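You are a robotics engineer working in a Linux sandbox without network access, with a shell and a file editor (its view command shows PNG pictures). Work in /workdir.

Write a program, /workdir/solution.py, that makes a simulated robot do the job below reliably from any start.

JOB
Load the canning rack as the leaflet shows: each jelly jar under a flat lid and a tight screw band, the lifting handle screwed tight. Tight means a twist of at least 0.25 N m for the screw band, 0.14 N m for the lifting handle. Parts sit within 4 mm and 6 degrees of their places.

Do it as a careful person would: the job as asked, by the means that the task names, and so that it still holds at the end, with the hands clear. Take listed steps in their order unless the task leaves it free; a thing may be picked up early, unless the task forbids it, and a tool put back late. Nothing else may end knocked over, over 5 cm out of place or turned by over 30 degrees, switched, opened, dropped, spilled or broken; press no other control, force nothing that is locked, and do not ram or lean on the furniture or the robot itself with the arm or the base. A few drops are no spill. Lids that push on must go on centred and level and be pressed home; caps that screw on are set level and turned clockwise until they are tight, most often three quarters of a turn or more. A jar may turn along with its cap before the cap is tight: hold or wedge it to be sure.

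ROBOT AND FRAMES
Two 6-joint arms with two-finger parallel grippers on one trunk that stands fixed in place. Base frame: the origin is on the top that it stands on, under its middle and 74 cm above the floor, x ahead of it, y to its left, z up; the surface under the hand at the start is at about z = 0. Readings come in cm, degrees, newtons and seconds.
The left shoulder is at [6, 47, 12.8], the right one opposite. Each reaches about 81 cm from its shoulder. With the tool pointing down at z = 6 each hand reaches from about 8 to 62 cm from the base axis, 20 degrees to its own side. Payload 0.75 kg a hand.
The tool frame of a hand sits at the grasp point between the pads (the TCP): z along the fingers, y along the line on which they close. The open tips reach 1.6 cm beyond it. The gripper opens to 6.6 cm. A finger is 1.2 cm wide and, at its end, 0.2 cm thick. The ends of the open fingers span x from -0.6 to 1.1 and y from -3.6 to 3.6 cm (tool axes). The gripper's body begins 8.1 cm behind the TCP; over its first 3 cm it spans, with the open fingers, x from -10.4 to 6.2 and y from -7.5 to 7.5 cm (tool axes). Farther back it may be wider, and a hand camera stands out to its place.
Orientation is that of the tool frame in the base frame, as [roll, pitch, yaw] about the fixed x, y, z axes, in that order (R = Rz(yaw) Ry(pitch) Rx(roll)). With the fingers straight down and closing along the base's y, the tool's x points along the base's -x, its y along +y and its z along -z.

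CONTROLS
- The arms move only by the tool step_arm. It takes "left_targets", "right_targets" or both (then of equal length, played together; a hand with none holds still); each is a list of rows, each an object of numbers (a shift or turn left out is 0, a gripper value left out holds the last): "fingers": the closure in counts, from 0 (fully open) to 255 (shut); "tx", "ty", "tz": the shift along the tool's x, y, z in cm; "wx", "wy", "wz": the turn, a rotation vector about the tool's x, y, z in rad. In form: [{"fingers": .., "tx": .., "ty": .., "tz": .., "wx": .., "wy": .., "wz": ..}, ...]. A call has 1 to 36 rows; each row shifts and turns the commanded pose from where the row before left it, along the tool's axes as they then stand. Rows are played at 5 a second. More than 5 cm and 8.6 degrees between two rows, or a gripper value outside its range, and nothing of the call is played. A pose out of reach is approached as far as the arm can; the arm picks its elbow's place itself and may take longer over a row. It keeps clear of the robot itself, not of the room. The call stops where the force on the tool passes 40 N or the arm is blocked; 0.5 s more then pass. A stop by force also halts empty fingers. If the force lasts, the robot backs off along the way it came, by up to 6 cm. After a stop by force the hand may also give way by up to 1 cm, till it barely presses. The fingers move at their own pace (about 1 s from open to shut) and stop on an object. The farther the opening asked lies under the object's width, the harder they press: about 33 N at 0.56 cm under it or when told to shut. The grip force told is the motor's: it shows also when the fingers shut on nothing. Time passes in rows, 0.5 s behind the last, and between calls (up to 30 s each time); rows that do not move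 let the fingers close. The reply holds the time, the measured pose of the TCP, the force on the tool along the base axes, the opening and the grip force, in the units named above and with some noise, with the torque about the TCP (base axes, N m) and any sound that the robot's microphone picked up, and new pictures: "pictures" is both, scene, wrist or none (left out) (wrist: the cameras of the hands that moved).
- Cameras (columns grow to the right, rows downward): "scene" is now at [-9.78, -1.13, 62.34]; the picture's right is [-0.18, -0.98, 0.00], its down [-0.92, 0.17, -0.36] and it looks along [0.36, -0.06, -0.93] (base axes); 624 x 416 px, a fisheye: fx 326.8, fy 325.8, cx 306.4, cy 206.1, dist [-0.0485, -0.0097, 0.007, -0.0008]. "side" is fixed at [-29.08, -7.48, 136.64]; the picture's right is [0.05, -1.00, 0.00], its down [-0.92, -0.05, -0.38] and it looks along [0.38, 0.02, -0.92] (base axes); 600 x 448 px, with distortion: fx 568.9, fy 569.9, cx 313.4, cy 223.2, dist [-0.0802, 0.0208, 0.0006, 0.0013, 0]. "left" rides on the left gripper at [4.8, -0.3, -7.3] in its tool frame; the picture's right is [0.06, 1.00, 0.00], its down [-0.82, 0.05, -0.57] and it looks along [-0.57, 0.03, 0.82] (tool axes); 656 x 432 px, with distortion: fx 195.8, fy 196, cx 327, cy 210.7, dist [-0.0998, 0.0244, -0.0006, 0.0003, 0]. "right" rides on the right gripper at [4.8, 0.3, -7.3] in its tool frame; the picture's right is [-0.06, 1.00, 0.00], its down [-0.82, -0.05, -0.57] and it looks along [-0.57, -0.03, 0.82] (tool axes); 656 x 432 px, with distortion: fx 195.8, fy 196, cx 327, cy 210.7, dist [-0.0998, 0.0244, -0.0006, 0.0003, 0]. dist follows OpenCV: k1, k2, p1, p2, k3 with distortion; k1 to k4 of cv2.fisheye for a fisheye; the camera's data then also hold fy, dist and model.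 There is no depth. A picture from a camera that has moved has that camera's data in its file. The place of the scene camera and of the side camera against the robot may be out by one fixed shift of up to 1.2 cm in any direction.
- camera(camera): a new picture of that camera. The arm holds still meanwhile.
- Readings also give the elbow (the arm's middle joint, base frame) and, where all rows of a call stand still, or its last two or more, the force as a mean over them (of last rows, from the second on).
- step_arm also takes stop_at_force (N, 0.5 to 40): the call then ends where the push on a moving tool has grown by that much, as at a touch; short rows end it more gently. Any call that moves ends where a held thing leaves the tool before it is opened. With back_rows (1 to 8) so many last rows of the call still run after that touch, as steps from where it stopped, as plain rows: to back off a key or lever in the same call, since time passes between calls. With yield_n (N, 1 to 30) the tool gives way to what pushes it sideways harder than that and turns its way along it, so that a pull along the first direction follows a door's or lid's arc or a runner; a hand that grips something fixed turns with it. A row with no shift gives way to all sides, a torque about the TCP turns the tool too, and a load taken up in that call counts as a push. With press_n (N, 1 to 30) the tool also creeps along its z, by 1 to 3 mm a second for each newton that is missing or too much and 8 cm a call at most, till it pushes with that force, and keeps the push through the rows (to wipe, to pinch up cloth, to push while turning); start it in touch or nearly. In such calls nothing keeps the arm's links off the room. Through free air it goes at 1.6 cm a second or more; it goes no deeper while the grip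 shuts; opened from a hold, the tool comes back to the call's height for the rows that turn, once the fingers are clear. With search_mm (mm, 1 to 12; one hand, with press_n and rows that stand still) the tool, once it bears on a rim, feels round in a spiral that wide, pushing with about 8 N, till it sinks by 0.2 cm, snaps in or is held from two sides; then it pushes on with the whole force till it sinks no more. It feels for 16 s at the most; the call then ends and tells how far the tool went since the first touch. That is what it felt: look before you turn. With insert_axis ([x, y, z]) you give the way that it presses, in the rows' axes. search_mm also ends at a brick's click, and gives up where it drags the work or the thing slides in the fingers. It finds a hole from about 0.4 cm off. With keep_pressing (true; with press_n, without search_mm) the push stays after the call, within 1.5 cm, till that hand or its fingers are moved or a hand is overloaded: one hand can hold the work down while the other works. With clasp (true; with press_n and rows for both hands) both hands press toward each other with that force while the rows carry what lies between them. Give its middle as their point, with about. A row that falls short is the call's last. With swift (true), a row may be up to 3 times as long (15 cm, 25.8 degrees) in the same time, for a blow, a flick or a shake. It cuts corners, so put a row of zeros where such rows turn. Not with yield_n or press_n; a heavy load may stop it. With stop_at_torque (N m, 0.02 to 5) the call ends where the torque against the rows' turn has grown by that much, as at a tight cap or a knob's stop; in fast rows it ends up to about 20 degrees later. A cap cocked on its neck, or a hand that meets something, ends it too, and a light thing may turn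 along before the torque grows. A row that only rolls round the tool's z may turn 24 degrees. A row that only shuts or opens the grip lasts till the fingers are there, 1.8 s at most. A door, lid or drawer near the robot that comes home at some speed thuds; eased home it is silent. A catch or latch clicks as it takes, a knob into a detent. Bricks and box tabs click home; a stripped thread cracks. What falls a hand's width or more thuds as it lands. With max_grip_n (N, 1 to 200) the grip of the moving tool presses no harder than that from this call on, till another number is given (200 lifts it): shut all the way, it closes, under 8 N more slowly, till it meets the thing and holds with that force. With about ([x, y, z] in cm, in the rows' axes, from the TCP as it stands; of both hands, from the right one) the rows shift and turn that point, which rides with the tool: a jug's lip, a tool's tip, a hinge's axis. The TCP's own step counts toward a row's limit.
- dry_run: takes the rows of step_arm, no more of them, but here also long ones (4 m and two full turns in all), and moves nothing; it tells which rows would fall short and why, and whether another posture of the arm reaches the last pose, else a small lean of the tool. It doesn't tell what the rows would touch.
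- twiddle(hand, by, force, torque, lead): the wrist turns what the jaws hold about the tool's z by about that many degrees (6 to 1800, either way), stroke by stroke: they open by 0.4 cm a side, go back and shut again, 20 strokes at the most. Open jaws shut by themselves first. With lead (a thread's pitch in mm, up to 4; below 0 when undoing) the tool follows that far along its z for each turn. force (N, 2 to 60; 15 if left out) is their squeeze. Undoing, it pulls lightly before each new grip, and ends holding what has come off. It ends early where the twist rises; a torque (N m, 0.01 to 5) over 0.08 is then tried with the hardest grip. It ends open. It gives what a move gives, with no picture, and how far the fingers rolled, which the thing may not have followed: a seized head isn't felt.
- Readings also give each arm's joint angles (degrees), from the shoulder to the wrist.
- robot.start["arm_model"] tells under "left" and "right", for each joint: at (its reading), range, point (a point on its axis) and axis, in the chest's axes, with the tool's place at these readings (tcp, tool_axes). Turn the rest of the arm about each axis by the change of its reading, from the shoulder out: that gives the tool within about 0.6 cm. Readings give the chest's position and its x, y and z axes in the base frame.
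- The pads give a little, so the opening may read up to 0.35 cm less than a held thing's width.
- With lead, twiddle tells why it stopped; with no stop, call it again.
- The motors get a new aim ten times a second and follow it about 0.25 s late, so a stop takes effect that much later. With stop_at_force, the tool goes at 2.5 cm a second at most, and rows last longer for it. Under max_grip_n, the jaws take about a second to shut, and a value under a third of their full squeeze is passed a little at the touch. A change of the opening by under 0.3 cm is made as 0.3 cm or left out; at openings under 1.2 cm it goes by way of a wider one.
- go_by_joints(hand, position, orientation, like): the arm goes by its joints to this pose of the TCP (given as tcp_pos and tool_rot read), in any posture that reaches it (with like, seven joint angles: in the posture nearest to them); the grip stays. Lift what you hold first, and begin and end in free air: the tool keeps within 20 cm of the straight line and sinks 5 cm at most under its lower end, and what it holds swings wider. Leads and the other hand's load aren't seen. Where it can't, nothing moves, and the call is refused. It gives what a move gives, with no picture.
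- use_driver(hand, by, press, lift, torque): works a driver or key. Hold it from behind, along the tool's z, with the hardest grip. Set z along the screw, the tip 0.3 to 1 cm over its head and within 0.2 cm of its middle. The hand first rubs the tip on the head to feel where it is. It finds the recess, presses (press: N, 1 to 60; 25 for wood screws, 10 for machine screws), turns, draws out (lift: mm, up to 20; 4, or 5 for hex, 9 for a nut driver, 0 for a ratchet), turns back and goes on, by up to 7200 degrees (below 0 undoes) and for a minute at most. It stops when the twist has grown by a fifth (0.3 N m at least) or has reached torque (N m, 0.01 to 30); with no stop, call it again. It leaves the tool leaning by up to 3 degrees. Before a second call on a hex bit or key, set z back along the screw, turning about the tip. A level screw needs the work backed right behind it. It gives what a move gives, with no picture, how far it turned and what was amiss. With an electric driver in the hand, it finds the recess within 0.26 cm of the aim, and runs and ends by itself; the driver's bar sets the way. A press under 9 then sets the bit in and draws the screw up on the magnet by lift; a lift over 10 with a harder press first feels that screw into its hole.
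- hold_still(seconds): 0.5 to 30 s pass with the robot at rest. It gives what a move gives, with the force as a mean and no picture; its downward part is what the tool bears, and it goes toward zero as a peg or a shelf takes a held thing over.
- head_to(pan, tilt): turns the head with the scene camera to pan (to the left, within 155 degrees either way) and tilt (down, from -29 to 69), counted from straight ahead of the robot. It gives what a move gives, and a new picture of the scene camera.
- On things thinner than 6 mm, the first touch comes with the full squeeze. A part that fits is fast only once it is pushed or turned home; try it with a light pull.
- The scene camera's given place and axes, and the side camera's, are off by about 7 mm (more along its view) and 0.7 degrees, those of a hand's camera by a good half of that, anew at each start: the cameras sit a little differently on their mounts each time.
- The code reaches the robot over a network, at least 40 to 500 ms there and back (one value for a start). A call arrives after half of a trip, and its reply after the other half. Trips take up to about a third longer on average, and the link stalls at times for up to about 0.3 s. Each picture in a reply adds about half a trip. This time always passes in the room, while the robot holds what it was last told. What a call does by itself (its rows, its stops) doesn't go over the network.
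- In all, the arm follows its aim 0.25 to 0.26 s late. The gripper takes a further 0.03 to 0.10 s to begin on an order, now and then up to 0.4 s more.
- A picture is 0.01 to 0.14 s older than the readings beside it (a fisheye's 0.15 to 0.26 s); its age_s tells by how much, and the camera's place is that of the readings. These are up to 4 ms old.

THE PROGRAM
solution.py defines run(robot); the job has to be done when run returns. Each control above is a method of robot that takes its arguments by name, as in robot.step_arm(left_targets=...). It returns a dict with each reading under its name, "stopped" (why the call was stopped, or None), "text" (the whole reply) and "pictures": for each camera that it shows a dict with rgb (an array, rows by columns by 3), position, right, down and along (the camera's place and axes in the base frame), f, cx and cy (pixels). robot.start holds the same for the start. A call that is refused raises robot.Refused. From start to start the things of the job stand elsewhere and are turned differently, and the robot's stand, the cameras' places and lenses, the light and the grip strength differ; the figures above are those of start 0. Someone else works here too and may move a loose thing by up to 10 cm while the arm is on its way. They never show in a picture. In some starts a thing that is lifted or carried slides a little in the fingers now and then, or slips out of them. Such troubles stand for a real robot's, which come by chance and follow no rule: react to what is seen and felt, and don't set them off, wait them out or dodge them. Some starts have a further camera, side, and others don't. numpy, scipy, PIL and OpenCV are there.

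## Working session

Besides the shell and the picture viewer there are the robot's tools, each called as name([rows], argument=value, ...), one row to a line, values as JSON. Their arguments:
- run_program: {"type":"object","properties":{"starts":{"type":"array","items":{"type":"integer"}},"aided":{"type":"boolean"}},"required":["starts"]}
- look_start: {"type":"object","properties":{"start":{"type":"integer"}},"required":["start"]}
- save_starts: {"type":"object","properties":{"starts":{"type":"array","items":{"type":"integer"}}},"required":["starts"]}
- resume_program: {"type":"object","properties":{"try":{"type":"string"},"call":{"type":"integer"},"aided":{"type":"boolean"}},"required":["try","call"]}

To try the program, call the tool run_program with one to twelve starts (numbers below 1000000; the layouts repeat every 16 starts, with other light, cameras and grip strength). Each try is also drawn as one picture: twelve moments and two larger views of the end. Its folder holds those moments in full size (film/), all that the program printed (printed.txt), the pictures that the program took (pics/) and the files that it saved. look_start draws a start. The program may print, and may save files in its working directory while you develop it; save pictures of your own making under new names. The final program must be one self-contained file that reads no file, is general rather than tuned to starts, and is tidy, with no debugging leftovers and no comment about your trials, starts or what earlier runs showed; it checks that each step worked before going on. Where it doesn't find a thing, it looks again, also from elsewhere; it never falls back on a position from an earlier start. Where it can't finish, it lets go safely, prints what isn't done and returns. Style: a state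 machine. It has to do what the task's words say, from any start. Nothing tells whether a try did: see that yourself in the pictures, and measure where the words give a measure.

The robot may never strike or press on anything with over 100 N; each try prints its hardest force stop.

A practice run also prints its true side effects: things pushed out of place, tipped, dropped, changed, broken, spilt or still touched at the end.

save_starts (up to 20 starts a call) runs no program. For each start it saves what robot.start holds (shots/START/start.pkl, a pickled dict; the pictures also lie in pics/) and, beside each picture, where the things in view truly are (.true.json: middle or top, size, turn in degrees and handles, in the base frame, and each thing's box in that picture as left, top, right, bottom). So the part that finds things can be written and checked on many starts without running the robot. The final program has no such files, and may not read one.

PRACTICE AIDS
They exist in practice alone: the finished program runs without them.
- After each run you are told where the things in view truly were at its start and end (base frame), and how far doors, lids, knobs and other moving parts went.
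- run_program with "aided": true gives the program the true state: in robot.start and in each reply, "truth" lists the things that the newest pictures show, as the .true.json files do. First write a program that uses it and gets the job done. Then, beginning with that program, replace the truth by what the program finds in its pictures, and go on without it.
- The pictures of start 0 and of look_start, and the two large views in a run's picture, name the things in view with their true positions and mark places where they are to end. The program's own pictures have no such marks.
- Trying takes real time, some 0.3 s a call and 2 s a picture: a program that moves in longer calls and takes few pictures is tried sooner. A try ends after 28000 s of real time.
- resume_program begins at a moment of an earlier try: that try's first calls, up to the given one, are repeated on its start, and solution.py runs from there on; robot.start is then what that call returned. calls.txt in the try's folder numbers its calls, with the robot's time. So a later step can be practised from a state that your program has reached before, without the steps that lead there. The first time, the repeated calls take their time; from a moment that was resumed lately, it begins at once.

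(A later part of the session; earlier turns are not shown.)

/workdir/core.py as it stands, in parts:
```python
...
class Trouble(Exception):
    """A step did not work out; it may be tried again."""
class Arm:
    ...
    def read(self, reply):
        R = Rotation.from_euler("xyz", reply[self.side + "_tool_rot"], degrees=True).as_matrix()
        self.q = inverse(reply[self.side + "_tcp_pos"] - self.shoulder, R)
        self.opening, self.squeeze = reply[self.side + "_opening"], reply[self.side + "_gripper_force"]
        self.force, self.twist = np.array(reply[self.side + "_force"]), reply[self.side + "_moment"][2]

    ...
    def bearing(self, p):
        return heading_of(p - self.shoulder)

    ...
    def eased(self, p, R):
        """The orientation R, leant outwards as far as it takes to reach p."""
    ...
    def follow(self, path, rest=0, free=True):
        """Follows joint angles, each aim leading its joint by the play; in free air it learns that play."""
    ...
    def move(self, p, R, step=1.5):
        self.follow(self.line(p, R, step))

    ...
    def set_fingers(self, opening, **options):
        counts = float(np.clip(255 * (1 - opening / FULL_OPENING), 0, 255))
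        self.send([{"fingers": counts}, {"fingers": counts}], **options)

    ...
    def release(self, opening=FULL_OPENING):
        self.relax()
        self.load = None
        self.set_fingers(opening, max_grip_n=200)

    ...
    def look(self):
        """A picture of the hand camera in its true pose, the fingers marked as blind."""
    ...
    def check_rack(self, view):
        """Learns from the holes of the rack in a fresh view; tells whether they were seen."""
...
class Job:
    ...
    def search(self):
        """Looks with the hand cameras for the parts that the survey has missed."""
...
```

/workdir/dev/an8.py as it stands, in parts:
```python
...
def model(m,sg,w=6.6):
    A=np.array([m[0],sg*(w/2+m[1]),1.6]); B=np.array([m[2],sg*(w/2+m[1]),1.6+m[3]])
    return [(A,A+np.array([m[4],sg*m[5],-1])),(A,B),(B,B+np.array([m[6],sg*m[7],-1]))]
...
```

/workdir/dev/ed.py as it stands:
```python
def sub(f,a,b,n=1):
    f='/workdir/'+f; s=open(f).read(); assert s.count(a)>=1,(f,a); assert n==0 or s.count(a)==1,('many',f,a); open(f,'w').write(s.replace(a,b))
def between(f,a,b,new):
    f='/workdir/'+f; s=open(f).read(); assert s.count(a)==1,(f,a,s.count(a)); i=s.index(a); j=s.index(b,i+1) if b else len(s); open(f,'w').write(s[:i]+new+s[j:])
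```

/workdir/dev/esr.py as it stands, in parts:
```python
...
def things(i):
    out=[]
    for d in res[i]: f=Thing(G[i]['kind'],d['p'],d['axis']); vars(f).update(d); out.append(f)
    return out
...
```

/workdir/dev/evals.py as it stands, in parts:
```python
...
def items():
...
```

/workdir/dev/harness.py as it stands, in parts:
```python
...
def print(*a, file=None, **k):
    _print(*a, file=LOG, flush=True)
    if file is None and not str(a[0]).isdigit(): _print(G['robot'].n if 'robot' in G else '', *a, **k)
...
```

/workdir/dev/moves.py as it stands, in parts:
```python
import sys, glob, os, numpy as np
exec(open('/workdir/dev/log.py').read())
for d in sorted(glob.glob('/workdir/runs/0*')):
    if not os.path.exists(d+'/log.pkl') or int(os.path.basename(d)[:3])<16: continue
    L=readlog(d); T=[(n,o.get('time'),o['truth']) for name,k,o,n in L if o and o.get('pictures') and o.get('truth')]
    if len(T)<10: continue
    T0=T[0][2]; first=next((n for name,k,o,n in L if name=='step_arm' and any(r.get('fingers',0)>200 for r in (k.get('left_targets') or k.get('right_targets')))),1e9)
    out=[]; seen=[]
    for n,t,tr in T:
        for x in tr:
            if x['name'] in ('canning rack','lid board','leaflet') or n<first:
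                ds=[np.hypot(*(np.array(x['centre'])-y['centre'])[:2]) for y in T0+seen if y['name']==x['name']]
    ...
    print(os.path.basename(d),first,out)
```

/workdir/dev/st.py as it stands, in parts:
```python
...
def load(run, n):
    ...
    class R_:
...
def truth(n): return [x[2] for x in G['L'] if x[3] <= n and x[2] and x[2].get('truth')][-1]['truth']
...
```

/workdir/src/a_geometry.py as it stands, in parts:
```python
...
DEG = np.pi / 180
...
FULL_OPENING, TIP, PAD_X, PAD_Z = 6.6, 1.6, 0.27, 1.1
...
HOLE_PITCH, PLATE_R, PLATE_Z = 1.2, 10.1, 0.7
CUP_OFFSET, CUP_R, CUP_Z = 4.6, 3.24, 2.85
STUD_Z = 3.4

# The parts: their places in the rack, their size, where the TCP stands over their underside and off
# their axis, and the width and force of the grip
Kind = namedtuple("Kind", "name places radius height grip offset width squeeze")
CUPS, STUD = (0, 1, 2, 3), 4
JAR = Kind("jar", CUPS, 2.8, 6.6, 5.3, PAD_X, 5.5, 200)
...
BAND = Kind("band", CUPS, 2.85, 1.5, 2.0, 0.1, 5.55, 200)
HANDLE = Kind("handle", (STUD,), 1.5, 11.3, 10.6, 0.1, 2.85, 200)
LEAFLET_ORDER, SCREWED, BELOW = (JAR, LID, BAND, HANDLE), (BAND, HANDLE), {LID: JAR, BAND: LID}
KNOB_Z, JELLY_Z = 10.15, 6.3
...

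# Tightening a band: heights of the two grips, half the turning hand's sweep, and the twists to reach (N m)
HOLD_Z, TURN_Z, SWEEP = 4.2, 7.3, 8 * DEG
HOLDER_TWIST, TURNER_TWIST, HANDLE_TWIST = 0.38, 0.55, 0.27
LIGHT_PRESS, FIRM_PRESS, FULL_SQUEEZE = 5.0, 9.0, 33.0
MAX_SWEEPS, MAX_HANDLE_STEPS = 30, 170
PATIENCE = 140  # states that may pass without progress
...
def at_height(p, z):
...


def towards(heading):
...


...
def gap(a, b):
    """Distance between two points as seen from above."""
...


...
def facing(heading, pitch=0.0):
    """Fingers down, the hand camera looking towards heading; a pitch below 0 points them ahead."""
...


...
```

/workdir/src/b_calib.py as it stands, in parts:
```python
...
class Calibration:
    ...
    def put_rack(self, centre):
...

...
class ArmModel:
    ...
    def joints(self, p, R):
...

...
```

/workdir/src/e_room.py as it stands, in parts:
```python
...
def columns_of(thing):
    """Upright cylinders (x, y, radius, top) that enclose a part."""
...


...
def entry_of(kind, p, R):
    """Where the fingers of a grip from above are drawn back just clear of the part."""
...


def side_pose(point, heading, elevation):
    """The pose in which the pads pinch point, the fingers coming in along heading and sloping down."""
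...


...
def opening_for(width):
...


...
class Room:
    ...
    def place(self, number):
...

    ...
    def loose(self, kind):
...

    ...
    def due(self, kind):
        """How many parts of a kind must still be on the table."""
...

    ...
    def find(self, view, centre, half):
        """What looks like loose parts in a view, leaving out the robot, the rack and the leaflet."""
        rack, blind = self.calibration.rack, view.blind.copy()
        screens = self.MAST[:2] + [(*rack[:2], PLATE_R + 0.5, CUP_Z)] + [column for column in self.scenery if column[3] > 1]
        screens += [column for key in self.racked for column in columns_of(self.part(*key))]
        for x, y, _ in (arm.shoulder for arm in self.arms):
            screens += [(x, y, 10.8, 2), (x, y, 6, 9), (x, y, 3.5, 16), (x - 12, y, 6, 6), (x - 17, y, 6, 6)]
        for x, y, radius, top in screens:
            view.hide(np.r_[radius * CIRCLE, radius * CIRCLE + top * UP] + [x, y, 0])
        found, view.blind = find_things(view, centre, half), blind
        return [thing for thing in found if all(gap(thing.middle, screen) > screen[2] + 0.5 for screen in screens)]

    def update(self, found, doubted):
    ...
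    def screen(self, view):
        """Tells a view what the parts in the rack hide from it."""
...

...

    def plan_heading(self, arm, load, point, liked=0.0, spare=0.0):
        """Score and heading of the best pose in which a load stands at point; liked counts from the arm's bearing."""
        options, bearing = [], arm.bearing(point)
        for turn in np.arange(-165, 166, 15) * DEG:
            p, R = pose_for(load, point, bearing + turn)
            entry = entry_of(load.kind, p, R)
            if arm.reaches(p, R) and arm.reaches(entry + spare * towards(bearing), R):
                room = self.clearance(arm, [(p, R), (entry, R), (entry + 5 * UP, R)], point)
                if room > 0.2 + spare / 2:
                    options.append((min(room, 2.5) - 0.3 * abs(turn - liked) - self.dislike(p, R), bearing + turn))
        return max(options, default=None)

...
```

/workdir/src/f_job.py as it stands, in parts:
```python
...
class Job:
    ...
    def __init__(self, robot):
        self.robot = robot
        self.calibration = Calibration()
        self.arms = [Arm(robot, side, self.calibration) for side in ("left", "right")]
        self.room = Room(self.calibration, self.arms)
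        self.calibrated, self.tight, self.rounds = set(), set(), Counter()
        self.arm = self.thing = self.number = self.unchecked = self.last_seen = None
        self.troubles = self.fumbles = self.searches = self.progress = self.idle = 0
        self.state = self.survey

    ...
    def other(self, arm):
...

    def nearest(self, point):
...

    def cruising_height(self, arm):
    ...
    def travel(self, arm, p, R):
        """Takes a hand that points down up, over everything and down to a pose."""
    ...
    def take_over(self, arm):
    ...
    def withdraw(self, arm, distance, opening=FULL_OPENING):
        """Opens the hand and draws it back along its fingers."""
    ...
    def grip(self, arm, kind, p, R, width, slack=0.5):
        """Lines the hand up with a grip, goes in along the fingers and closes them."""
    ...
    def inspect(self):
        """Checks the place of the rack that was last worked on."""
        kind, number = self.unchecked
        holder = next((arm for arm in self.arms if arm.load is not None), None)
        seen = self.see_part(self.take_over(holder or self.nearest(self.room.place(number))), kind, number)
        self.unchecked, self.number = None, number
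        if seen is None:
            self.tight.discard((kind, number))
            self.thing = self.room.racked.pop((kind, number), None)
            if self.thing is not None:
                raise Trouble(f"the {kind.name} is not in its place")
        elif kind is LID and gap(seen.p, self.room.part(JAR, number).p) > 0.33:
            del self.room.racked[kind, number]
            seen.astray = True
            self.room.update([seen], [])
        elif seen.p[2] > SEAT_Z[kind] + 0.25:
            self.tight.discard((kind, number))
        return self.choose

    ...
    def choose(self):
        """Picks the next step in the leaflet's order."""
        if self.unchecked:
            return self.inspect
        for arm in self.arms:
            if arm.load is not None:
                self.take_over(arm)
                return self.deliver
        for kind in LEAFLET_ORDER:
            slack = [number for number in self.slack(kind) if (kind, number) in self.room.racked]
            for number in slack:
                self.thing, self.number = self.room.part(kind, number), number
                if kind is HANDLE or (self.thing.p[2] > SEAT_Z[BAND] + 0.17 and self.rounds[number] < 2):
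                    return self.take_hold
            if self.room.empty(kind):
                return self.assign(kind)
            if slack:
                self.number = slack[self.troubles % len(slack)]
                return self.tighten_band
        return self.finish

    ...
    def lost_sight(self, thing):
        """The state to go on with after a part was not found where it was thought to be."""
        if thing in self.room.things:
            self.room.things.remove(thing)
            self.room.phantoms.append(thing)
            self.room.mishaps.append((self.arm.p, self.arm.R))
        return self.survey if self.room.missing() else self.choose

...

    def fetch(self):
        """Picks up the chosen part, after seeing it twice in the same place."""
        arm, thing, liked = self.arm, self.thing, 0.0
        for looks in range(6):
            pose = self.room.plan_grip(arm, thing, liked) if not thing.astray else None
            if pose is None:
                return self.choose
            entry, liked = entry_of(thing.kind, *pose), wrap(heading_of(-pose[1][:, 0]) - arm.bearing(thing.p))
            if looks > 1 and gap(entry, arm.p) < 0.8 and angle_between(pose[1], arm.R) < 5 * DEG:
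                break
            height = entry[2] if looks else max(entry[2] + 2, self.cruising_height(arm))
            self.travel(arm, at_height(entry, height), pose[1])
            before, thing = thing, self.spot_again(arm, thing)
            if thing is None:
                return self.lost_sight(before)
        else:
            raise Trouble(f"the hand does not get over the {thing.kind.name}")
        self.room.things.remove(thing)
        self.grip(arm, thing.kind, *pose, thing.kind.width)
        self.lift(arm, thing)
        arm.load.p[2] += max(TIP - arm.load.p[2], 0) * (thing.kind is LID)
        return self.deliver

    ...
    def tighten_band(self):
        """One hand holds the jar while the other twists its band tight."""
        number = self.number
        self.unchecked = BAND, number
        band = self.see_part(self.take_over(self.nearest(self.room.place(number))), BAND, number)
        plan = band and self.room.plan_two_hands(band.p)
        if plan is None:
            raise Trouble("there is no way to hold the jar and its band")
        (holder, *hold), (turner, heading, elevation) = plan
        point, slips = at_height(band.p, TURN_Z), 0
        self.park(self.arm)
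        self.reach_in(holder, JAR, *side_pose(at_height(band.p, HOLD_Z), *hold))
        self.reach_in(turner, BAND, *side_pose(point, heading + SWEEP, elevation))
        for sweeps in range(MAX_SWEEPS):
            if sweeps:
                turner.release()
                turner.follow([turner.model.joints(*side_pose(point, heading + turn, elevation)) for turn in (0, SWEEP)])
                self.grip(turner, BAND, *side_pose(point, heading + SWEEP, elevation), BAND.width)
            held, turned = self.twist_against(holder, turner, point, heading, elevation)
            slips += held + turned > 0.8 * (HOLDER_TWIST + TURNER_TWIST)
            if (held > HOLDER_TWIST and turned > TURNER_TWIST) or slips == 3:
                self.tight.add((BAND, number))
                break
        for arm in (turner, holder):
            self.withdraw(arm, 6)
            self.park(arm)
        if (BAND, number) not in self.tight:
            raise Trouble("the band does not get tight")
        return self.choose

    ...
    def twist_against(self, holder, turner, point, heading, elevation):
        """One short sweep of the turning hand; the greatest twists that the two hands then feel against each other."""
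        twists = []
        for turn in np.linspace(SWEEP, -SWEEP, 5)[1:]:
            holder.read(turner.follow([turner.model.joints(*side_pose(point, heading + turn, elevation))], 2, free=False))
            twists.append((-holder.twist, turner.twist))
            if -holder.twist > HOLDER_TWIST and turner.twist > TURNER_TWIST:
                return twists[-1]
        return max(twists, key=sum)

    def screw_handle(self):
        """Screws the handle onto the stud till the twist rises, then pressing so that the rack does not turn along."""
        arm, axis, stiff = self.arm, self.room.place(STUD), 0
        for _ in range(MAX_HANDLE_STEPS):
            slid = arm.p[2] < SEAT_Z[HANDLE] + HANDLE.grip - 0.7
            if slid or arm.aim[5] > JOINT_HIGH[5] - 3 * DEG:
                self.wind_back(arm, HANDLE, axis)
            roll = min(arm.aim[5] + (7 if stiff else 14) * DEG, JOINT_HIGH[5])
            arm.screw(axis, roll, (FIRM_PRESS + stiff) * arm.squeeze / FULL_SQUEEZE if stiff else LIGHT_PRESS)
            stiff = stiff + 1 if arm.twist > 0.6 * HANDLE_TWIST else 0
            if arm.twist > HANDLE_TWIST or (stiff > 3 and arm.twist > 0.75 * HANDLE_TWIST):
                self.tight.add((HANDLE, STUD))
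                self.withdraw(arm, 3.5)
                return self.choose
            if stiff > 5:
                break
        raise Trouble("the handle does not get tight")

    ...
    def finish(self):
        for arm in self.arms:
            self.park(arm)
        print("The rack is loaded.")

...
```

View /tmp/m.png

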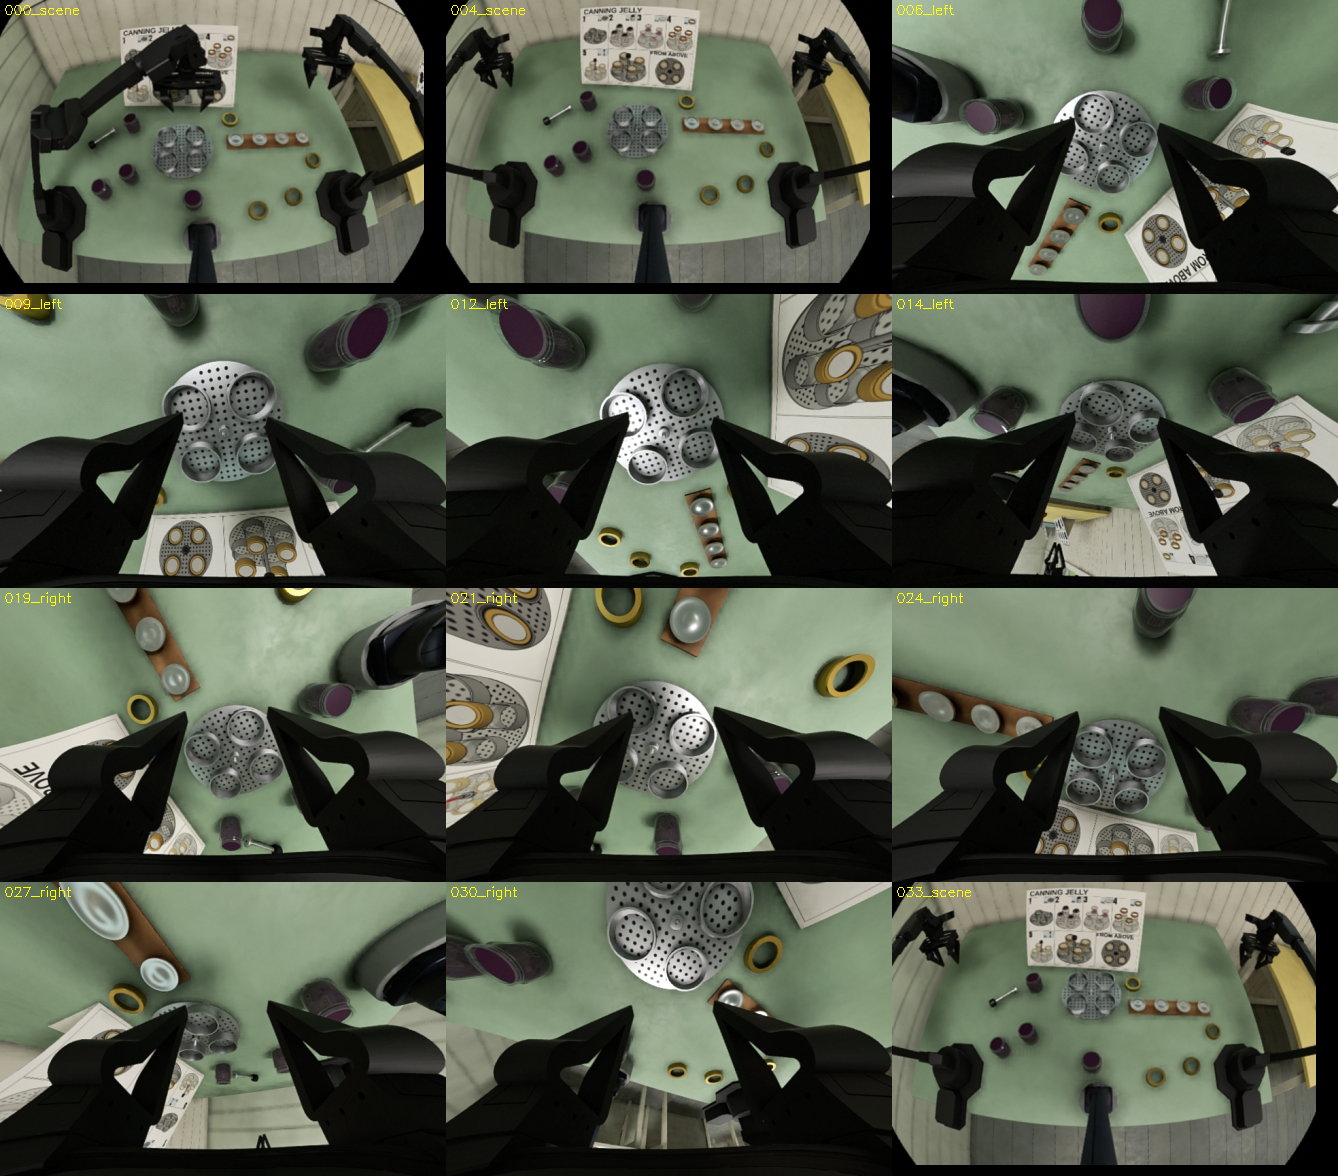

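```bash
cd /workdir; python3 - <<'E'
import glob,re,numpy as np
for d in sorted(glob.glob('/workdir/runs/02[0245]_*')):
    try: V=open(d+'/verbose.txt').read().split('\n')
    except: continue
    for l in V:
        m=re.search(r'(\d+) spot \[([^\]]*)\] -> (None|(\w+) \[([^\]]*)\])',l)
        if m and (m.group(3)=='None' or np.linalg.norm(np.array(m.group(2).split(),float)-np.array(m.group(5).split(),float))>2.5): print(d[-12:],l.strip()[:130])
E
python3 - <<'E'
import pickle,numpy as np
for n in range(16):
    T=pickle.load(open(f'/workdir/shots/{n}/truth.pkl','rb')); r=[t for t in T if t['name']=='canning rack'][0]; c=np.array(r['centre'][:2]); a=np.radians(r['yaw'])
    S=np.array([[6,47],[6,-47]]); cups=[c+6.5*np.array([np.cos(a+np.pi/4+k*np.pi/2),np.sin(a+np.pi/4+k*np.pi/2)]) for k in range(4)]
    far=lambda p: np.linalg.norm(S-p,axis=1).min()
    oth=[far(np.array(t['centre'][:2])) for t in T if t['name'] not in('canning rack','leaflet','lid board')]
    lf=[t['centre'][:2] for t in T if t['name']=='leaflet']
    print(n,c,r['yaw'],'cup %.1f stud %.1f'%(max(map(far,cups)),far(c)),'parts %.1f..%.1f'%(min(oth),max(oth)),lf)
E
sed -n '/def add_rack/,/def add_fingers/p' src/b_calib.py; sed -n '/^def sight_rack/,/^def /p' src/b_calib.py; sed -n 150,200p dev/fake.py
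```

```text
022_start103 168 spot [13.  0.  0.] -> None
022_start106 24 spot [11.75  1.75  0.  ] -> None
022_start114 274 spot [15.85  7.05  0.  ] -> None
022_start115 138 spot [18.25 39.75  0.  ] -> None
024_start206 95 spot [39.62 31.57  0.  ] -> None
024_start207 547 spot [13.01 -8.92  0.  ] -> None
024_start211 358 spot [10.38 -0.79  0.  ] -> None
025_start215 64 spot [40.5  18.25  0.  ] -> None
0 [28.8  0. ] -90.0 cup 50.5 stud 52.2 parts 14.3..43.6 [[59.4, 3.3]]
1 [35.1 10.6] 93.0 cup 53.0 stud 46.6 parts 21.0..51.7 [[62.8, 6.1]]
2 [31.6 -8.4] -91.0 cup 52.7 stud 46.3 parts 15.0..47.6 [[59.1, -22.4]]
3 [30.6  1.9] -78.0 cup 54.4 stud 51.4 parts 16.2..46.3 [[60.9, 4.0]]
4 [ 34.2 -10.3] 90.0 cup 52.7 stud 46.3 parts 14.6..49.2 [[63.1, -17.2]]
5 [26.2 10.5] 95.0 cup 47.8 stud 41.7 parts 13.4..51.3 [[53.3, 13.2]]
6 [31.4  8.5] 90.0 cup 52.5 stud 46.1 parts 16.4..51.8 [[56.7, 14.5]]
7 [28.8  0. ] -90.0 cup 50.5 stud 52.2 parts 19.0..51.0 [[58.8, -10.9]]
8 [28.8 10. ] -90.0 cup 49.8 stud 43.5 parts 15.0..46.6 [[56.5, 8.8]]
9 [27.4 10.6] -87.0 cup 48.5 stud 42.2 parts 16.8..48.8 [[62.6, 9.3]]
10 [31.9 11.1] -91.0 cup 50.7 stud 44.3 parts 21.8..47.5 [[63.4, 10.6]]
11 [28.4 -5.4] -90.0 cup 53.5 stud 47.2 parts 14.6..45.5 [[60.9, 3.1]]
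12 [25.9 -8.9] -93.0 cup 49.1 stud 43.0 parts 16.6..45.0 [[56.7, -6.8]]
13 [29.4 -5.5] -83.0 cup 54.1 stud 47.6 parts 16.8..45.3 [[62.5, -14.7]]
14 [30.3  0.5] -88.0 cup 52.0 stud 52.5 parts 13.5..47.4 [[61.5, 3.6]]
15 [28.8  5. ] -90.0 cup 54.1 stud 47.8 parts 17.4..48.7 [[57.3, 5.7]]
    def add_rack(self, q, sighting):
        """Learns from the camera's pose as seen against the rack; tells whether that made sense."""
        calibration = self.calibration
        seen_p, seen_R, noise = sighting

        def misses(x):
            (p, R), rack = self.camera(q, x), x[calibration.RACK]
            back = rot_z(-rack[2])
            return np.r_[back @ (p - at_height(rack, 0)) - seen_p, to_vector(back @ R @ seen_R.T)]

        noise = noise + np.diag(np.r_[np.full(3, 0.04), np.full(3, 0.08 * DEG)] ** 2)
        involved = np.r_[self.own, calibration.RACK]
        x, P, surprise = calibration.estimate(misses, noise, involved)
        if surprise > 25:
            calibration.loosen_rack(2.0, 10 * DEG)
            x, P, surprise = calibration.estimate(misses, noise, involved)
        if surprise < 60:
            calibration.x, calibration.P = x, P
        return surprise < 60

    def add_fingers(self, views, opening):
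def sight_rack(view, centre, turn):
    """Pose of the camera in the rack's frame with its covariance, from the holes; None if unsure."""
    spots = dark_spots(view, centre)
    if len(spots) < 18:
        return None
    spots, index, found = grow_lattice(spots)
    if len(spots) < 18:
        return None
    quarters = np.round((turn - found) / (np.pi / 2))
    found += quarters * np.pi / 2
    index = np.round(index @ rot_z(quarters * np.pi / 2)[:2, :2])
    expected = np.median(index - (spots - centre[:2]) @ rot_z(found)[:2, :2] / HOLE_PITCH, axis=0)
    choices = []
    for shift in np.ndindex(9, 9):
        middle = np.floor(expected) + np.array(shift) - 3.5
        radius = np.linalg.norm(index - middle, axis=1)
        in_cup_wall = np.abs(np.linalg.norm(np.abs(index - middle) * HOLE_PITCH - CUP_OFFSET, axis=1) - CUP_R) < 0.2
        misfits = np.sum((radius > 7.9) | (radius < 1) | in_cup_wall)
        choices.append((misfits + 0.8 * np.linalg.norm(middle - expected), misfits, tuple(middle)))
    choices.sort()
    if choices[0][1] > 2 or choices[1][0] - choices[0][0] < 0.6:
        return None
    holes = np.c_[(index - choices[0][2]) * HOLE_PITCH, np.full(len(index), PLATE_Z)]
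    uv = view.project(np.c_[spots, holes[:, 2]])
    p, R = rot_z(-found) @ (view.p - at_height(centre, 0)), rot_z(-found) @ view.R

    def misses(x):
        return (view.pixels((holes - p - x[:3]) @ from_vector(x[3:]) @ R) - uv).ravel()

    fit = least_squares(misses, np.zeros(6), loss="soft_l1", f_scale=0.3)
    fit = least_squares(misses, fit.x, loss="cauchy", f_scale=0.15)
    if np.median(np.abs(fit.fun)) > 0.3:
        return None
    return p + fit.x[:3], from_vector(fit.x[3:]) @ R, 0.15 ** 2 * np.linalg.inv(fit.jac.T @ fit.jac + 1e-6 * np.eye(6))


class Calibration:
    """How the two arms, their cameras and the rack truly stand, kept up by one Kalman filter."""

    RACK = np.arange(38, 41)

    def __init__(self):
        self.x = np.zeros(41)
        self.P = np.diag(np.r_[ArmModel.SPREAD, ArmModel.SPREAD, 1.0, 1.0, 1.0] ** 2)

    @property
    def rack(self):
        return at_height(self.x[self.RACK], 0)

    @property
    def rack_turn(self):
        return self.x[self.RACK][2]

    def cup(self, number):
        return self.rack + rot_z(self.rack_turn + number * np.pi / 2) @ [CUP_OFFSET, CUP_OFFSET, PLATE_Z]

    def put_rack(self, centre):
        self.x[self.RACK[:2]] = centre[:2]
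        self.P[self.RACK, :] = self.P[:, self.RACK] = 0
        self.loosen_rack(1.5, 30 * DEG)

    def loosen_rack(self, distance, angle):
        self.P[self.RACK, self.RACK] += np.array([distance, distance, angle]) ** 2

    def estimate(self, misses, noise, involved):
        """The state and covariance that explain a measurement, and how surprising it was."""
        x = self.x
        for _ in range(3):
            r = misses(x)
            H = np.zeros((len(r), len(x)))
            H[:, involved] = np.array([misses(x + step) - r for step in np.eye(len(x))[involved] * 1e-5]).T / 1e-5
            innovation, S = H @ (x - self.x) - r, H @ self.P @ H.T + noise
            gain = np.linalg.solve(S, H @ self.P).T
            x = self.x + gain @ innovation
        P = self.P - gain @ S @ gain.T
        return x, (P + P.T) / 2, innovation @ np.linalg.solve(S, innovation)


class ArmModel:
    """One arm's part of the calibration: from joint readings to the true poses of tool and camera."""

    JOINTS, LONGER, BASE, BASE_TILT = slice(0, 6), slice(6, 8), slice(8, 11), slice(11, 13)
    MOUNT, MOUNT_TURN = slice(13, 16), slice(16, 19)
    SPREAD = np.r_[np.array([1.2, 0.6, 0.6, 2.5, 2.5, 3.5]) * DEG, 0.1, 0.1, 0.4, 0.2, 0.15, 0.2 * DEG, 0.2 * DEG,
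                   0.4, 0.4, 0.4, np.full(3, 0.3 * DEG)]

    def __init__(self, calibration, number, shoulder, mount_p, mount_R):
        self.calibration, self.own = calibration, np.arange(19) + 19 * number
        self.shoulder, self.mount_p, self.mount_R = shoulder, mount_p, mount_R

    def state(self, x=None):
        return (self.calibration.x if x is None else x)[self.own]

    def tool(self, q, x=None):
        own = self.state(x)
        p, R = forward(q + own[self.JOINTS], own[self.LONGER])
        tilt = from_vector(np.r_[own[self.BASE_TILT], 0])
        return self.shoulder + own[self.BASE] + tilt @ p, tilt @ R

    def joints(self, p, R):
        own = self.state()
        tilt = from_vector(np.r_[own[self.BASE_TILT], 0])
        return inverse(tilt.T @ (p - self.shoulder - own[self.BASE]), tilt.T @ R, own[self.LONGER]) - own[self.JOINTS]

    def mount(self, x=None):
        own = self.state(x)
        return self.mount_p + own[self.MOUNT], from_vector(own[self.MOUNT_TURN]) @ self.mount_R

    def camera(self, q, x=None):
        (p, R), (mount_p, mount_R) = self.tool(q, x), self.mount(x)
        return p + R @ mount_p, R @ mount_R

    def add_rack(self, q, sighting):
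        """Learns from the camera's pose as seen against the rack; tells whether that made sense."""
        calibration = self.calibration
        seen_p, seen_R, noise = sighting

        def misses(x):
            (p, R), rack = self.camera(q, x), x[calibration.RACK]
            back = rot_z(-rack[2])
            return np.r_[back @ (p - at_height(rack, 0)) - seen_p, to_vector(back @ R @ seen_R.T)]

        noise = noise + np.diag(np.r_[np.full(3, 0.04), np.full(3, 0.08 * DEG)] ** 2)
        involved = np.r_[self.own, calibration.RACK]
        x, P, surprise = calibration.estimate(misses, noise, involved)
        if surprise > 25:
            calibration.loosen_rack(2.0, 10 * DEG)
            x, P, surprise = calibration.estimate(misses, noise, involved)
        if surprise < 60:
            calibration.x, calibration.P = x, P
        return surprise < 60

    def add_fingers(self, views, opening):
        """Finds the camera's mount from the outline of the open fingers; tells whether it was clear."""
        calibration, view = self.calibration, views[0]
        view.blind[:] = 0
        bright = np.max([v.rgb[..., 1] for v in views], axis=0)
        image = np.minimum(bright, np.percentile(bright, 60))
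        points, directions = finger_edges(opening)

        def outline(x, along=0.0):
            p, R = self.mount(x)
            return view.pixels((points + along * directions - p) @ R)

        x = calibration.x.copy()
        normals = unit(outline(x, 0.01) - outline(x)) @ np.array([[0, 1], [-1, 0]])
        smooth = cv2.GaussianBlur(image, (0, 0), 1.5)
        trials = np.stack(np.meshgrid(*[np.arange(-1.2, 1.21, 0.1)] * 3), -1).reshape(-1, 1, 3)
        p, R = self.mount()
        moved = view.pixels((points - p - trials) @ R)
        contrast = view.sample(smooth, moved + 2 * normals) - view.sample(smooth, moved - 2 * normals)
        x[self.own[self.MOUNT]] += trials[np.argmax(contrast.sum(axis=1)), 0]
        for reach in (3, 2):
            uv = outline(x)
            offset, strength = strongest_edges(view, image, uv, normals, reach)
            good, target = strength > 0.3 * np.median(strength), uv + normals * offset[:, None]
            if good.sum() < 40:
                return False
            x, P, _ = calibration.estimate(lambda x: ((outline(x) - target) * normals).sum(axis=1)[good],
                                           0.4 ** 2 * np.eye(good.sum()), self.own[self.MOUNT.start:])
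        if np.median(np.abs(offset[good])) > 0.5:
            return False
        calibration.x, calibration.P = x, P
        return True
    return [copy_of(t, 0.05, looks=len(views)) for t in W.things if t.kind is kind and free(t) and np.abs(t.middle - centre)[:2].max() < 7]
def locate(view, thing): return measure(view, thing, spread=2)
def measure_held(view, load, p, R):
    T = [t for t in W.things if t.kind is load.kind and np.linalg.norm(t.middle - load.carried(p, R).middle) < 2]
    return Thing(load.kind, T[0].relative(p, R).p * [1, 0, 1], unit(T[0].relative(p, R).axis * [1, 0, 1])) if T else load
def check_rack(arm, view): arm.model.calibration.x[38:] = [*W.rack[:2], W.turn]; return True
Arm.check_rack = check_rack; ArmModel.add_fingers = lambda *a: True
_clearest = Job.clearest
def clearest(job, arm, ways, p, R):
    try: return _clearest(job, arm, ways, p, R)
    except Trouble:
        if '-v' in sys.argv:
            print('   WAYS from', arm.p, arm.R[:, 2], arm.q / DEG, 'to', arm.model.tool(ways[0][-1])[0], 'here %.2f' % job.room_along(arm, [arm.q]), 'load', arm.load and (arm.load.p, arm.load.axis))
            for w in ways: print('      ', np.array([job.room_along(arm, [q]) for q in w])[:26])
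        raise
Job.clearest = clearest
def attempt(seed, move_p, slip_p, verbose):
    global W, JOB
    W = Fake(seed, move_p, slip_p); JOB = Job(W); out = io.StringIO(); count = Counter(); t0 = time.process_time(); slow = 0
    with contextlib.redirect_stdout(sys.stdout if verbose else out):
        try:
            while JOB.state:
                name = JOB.state.__name__; count[name] += 1; t1 = time.process_time()
                if name not in ('choose', 'deliver'): print(W.calls, name, JOB.arm and JOB.arm.side, JOB.thing and (JOB.thing.kind.name, JOB.thing.p), JOB.number)
                JOB.step()
        except Exception: W.notes.append(traceback.format_exc()); print(W.notes[-1])
    ok = all(W.racked(t) and t.upright and abs(t.p[2] - SEAT_Z[t.kind]) < 0.1 and min(gap(t.p, c) for c in W.cups + [W.rack]) < 0.4 for t in W.things)
    msgs = [l for l in out.getvalue().split('\n') if l and not l[0].isdigit() and not l.startswith(('   FAKE', 'The rack'))]
    print(seed, 'L%d' % (seed % 16), 'OK' if ok else 'FAILED', 'calls', W.calls, 'rows', W.rows, 'cpu %.0f' % (time.process_time() - t0), {k: count[k] for k in ('relay', 'survey', 'search', 'recover', 'examine', 'fetch_anyhow')}, flush=True)
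    for m, c in Counter(W.notes + msgs).most_common(6): print('      ', c, m[-400:])
if __name__ == '__main__':
    a = [x for x in sys.argv[1:] if x != '-v'] + [0, 0]
    for seed in range(int(a[0]), int(a[1])): attempt(seed, float(a[2]), float(a[3]), '-v' in sys.argv)
```

```bash
cd /workdir
python3 - <<'E'
exec(open('/workdir/dev/ed.py').read())
sub('src/a_geometry.py', "HOLD_Z, TURN_Z, SWEEP = 4.2, 7.3, 8 * DEG", "HOLD_Z, TURN_Z, SWEEP = 4.2, 7.3, 12 * DEG")
sub('src/a_geometry.py', "# Tightening a band: heights of the two grips, half the turning hand's sweep, and the twists to reach (N m)\n",
 "# Tightening a band: heights of the two grips, half the turning hand's sweep, which spans one of the band's sixteen\n# facets, and the twists to reach (N m)\n")
sub('src/a_geometry.py', "MAX_SWEEPS, MAX_HANDLE_STEPS = 30, 170", "MAX_SWEEPS, MAX_HANDLE_STEPS = 20, 170")
sub('src/a_geometry.py', "STUD_Z = 3.4\n", "STUD_Z = 3.4\nCUP_REACH, STUD_REACH = 54.5, 52.5  # how far from a shoulder an upright hand works with ease\n")
sub('src/a_geometry.py', 'LEAFLET_ORDER, SCREWED', 'RACK = Kind("rack", (), PLATE_R, STUD_Z, 3.8, PAD_X, 0.8, 15)\nLEAFLET_ORDER, SCREWED')
sub('src/e_room.py', """        return [thing for thing in found if all(gap(thing.middle, screen) > screen[2] + 0.5 for screen in screens)]""",
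"""        return [thing for thing in found
                if self.due(thing.kind) and all(gap(thing.middle, screen) > screen[2] + 0.5 for screen in screens)]""")
sub('src/e_room.py', '''        """What looks like loose parts in a view, leaving out the robot, the rack and the leaflet."""''',
 '''        """What looks like parts that are still due in a view, leaving out the robot, the rack and the leaflet."""''')
sub('src/e_room.py', """    def plan_heading(self, arm""", '''    def overreach(self, shift):
        """How far the places of the rack, once it is shifted, lie beyond easy reach."""
        return max(min(gap(self.place(number) + shift, arm.shoulder) for arm in self.arms)
                   - (STUD_REACH if number == STUD else CUP_REACH) for number in (*CUPS, STUD))

    def plan_shift(self):
        """The least shift that brings the empty rack within reach; None if there is no need or no room for one."""
        if self.racked or self.overreach(0) < 0.8:
            return None
        rack, others = self.calibration.rack, self.scenery + [column for thing in self.things for column in columns_of(thing)]
        shifts = (length * towards(turn * DEG) for length in np.arange(1, 8, 0.5) for turn in range(0, 360, 10))
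        return next((shift for shift in shifts if self.overreach(shift) < 0 and all(
            gap(rack + shift, other) > min(PLATE_R + other[2] + 0.5, gap(rack, other)) for other in others)), None)

    def plan_heading(self, arm''')
sub('src/f_job.py', """        if thing in self.room.things:
            self.room.things.remove(thing)
            self.room.phantoms""", """        if thing in self.room.things:
            self.room.things.remove(thing)
        if all(gap(thing.middle, other.middle) > 4 for other in self.room.loose(thing.kind)):
            self.room.phantoms""")
sub('src/f_job.py', """            return self.inspect
        for arm in self.arms:""", """            return self.inspect
        if self.room.plan_shift() is not None and not any(arm.load for arm in self.arms):
            return self.draw_rack
        for arm in self.arms:""")
sub('src/f_job.py', """    def fetch(self):
""", '''    def draw_rack(self):
        """Slides the empty rack, by its stud, to where the hands reach all its places."""
        arm, shift = self.take_over(self.nearest(self.calibration.rack)), self.room.plan_shift()
        above = at_height(self.calibration.rack, self.cruising_height(arm) + 3)
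        R = arm.eased(above, facing(arm.bearing(above)))
        self.travel(arm, above, R)
        if not arm.check_rack(arm.look()):
            raise Trouble("the rack is not to be seen")
        p = at_height(self.calibration.rack, RACK.grip - PAD_Z) - R @ [RACK.offset, 0, PAD_Z]
        arm.set_fingers(opening_for(RACK.width))
        arm.move(entry_of(RACK, p - 2 * (p - p), R), R, step=1.0)
        self.grip(arm, RACK, p, R, RACK.width)
        arm.move(p + shift, R, step=0.5)
        self.calibration.put_rack(self.calibration.rack + shift)
        self.withdraw(arm, 10, opening_for(RACK.width))
        arm.release()
        arm.check_rack(arm.look())
        return self.survey

    def fetch(self):
''')
sub('src/f_job.py', "self.calibrated, self.tight, self.rounds = set(), set(), Counter()", "self.calibrated, self.tight, self.rounds = set(), {}, Counter()")
s=open('/workdir/src/f_job.py').read()
s=s.replace("self.tight.discard((kind, number))","self.tight.pop((kind, number), None)").replace("self.tight.add((BAND, number))","self.tight[BAND, number] = held").replace("self.tight.add((HANDLE, STUD))","self.tight[HANDLE, STUD] = arm.twist")
open('/workdir/src/f_job.py','w').write(s)
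sub('src/f_job.py', """        print("The rack is loaded.")""", """        twists = ", ".join(f"{kind.name} {twist:.2f}" for (kind, _), twist in self.tight.items())
        print(f"The rack is loaded. Twists felt, in N m: {twists}.")""")
sub('src/f_job.py', """                turner.follow([turner.model.joints(*side_pose(point, heading + turn, elevation)) for turn in (0, SWEEP)])""",
"""                back = heading + np.linspace(-SWEEP, SWEEP, 4)[1:]
                turner.follow([turner.model.joints(*side_pose(point, turn, elevation)) for turn in back])""")
sub('src/f_job.py', "np.linspace(SWEEP, -SWEEP, 5)[1:]", "np.linspace(SWEEP, -SWEEP, 7)[1:]")
E
grep -n "entry_of" src/*.py; sed -n '/^def dark_spots/,/^def grow/p' src/b_calib.py
```

```text
src/e_room.py:74:def entry_of(kind, p, R):
src/e_room.py:320:            entry = entry_of(load.kind, p, R)
src/f_job.py:390:        arm.move(entry_of(RACK, p - 2 * (p - p), R), R, step=1.0)
src/f_job.py:406:            entry, liked = entry_of(thing.kind, *pose), wrap(heading_of(-pose[1][:, 0]) - arm.bearing(thing.p))
src/f_job.py:539:        self.travel(arm, entry_of(kind, p, R), R)
def dark_spots(view, centre):
    """Places of the small dark spots on the plane of the rack's plate."""
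    step = 0.06
    plan = Plan(view, at_height(centre, PLATE_Z), PLATE_R + 3, step)
    grey = plan.draw(view.rgb.mean(axis=2))
    core = cv2.GaussianBlur(grey, (0, 0), 0.1 / step)
    around = np.array([np.roll(core, np.round(0.45 / step * np.array([np.cos(a), np.sin(a)])).astype(int), (0, 1))
                       for a in np.arange(12) * np.pi / 6])
    depth = around.mean(axis=0) - core
    response = cv2.GaussianBlur(grey, (0, 0), 0.3 / step) - cv2.GaussianBlur(grey, (0, 0), 0.13 / step)
    peaks = ((response == ndimage.maximum_filter(response, 9)) & (around.min(axis=0) - core > 0.55 * depth)
             & (depth > np.maximum(0.14 * core, 5)) & ndimage.binary_erosion(plan.seen, iterations=4))
    i, j = np.nonzero(peaks)
    shift = [0.5 * (a - b) / np.minimum(a - 2 * response[i, j] + b, -1e-6)
             for a, b in ((response[i - 1, j], response[i + 1, j]), (response[i, j - 1], response[i, j + 1]))]
    return plan.origin + np.c_[i + shift[0], j + shift[1]] * step


def grow_lattice(spots):
```

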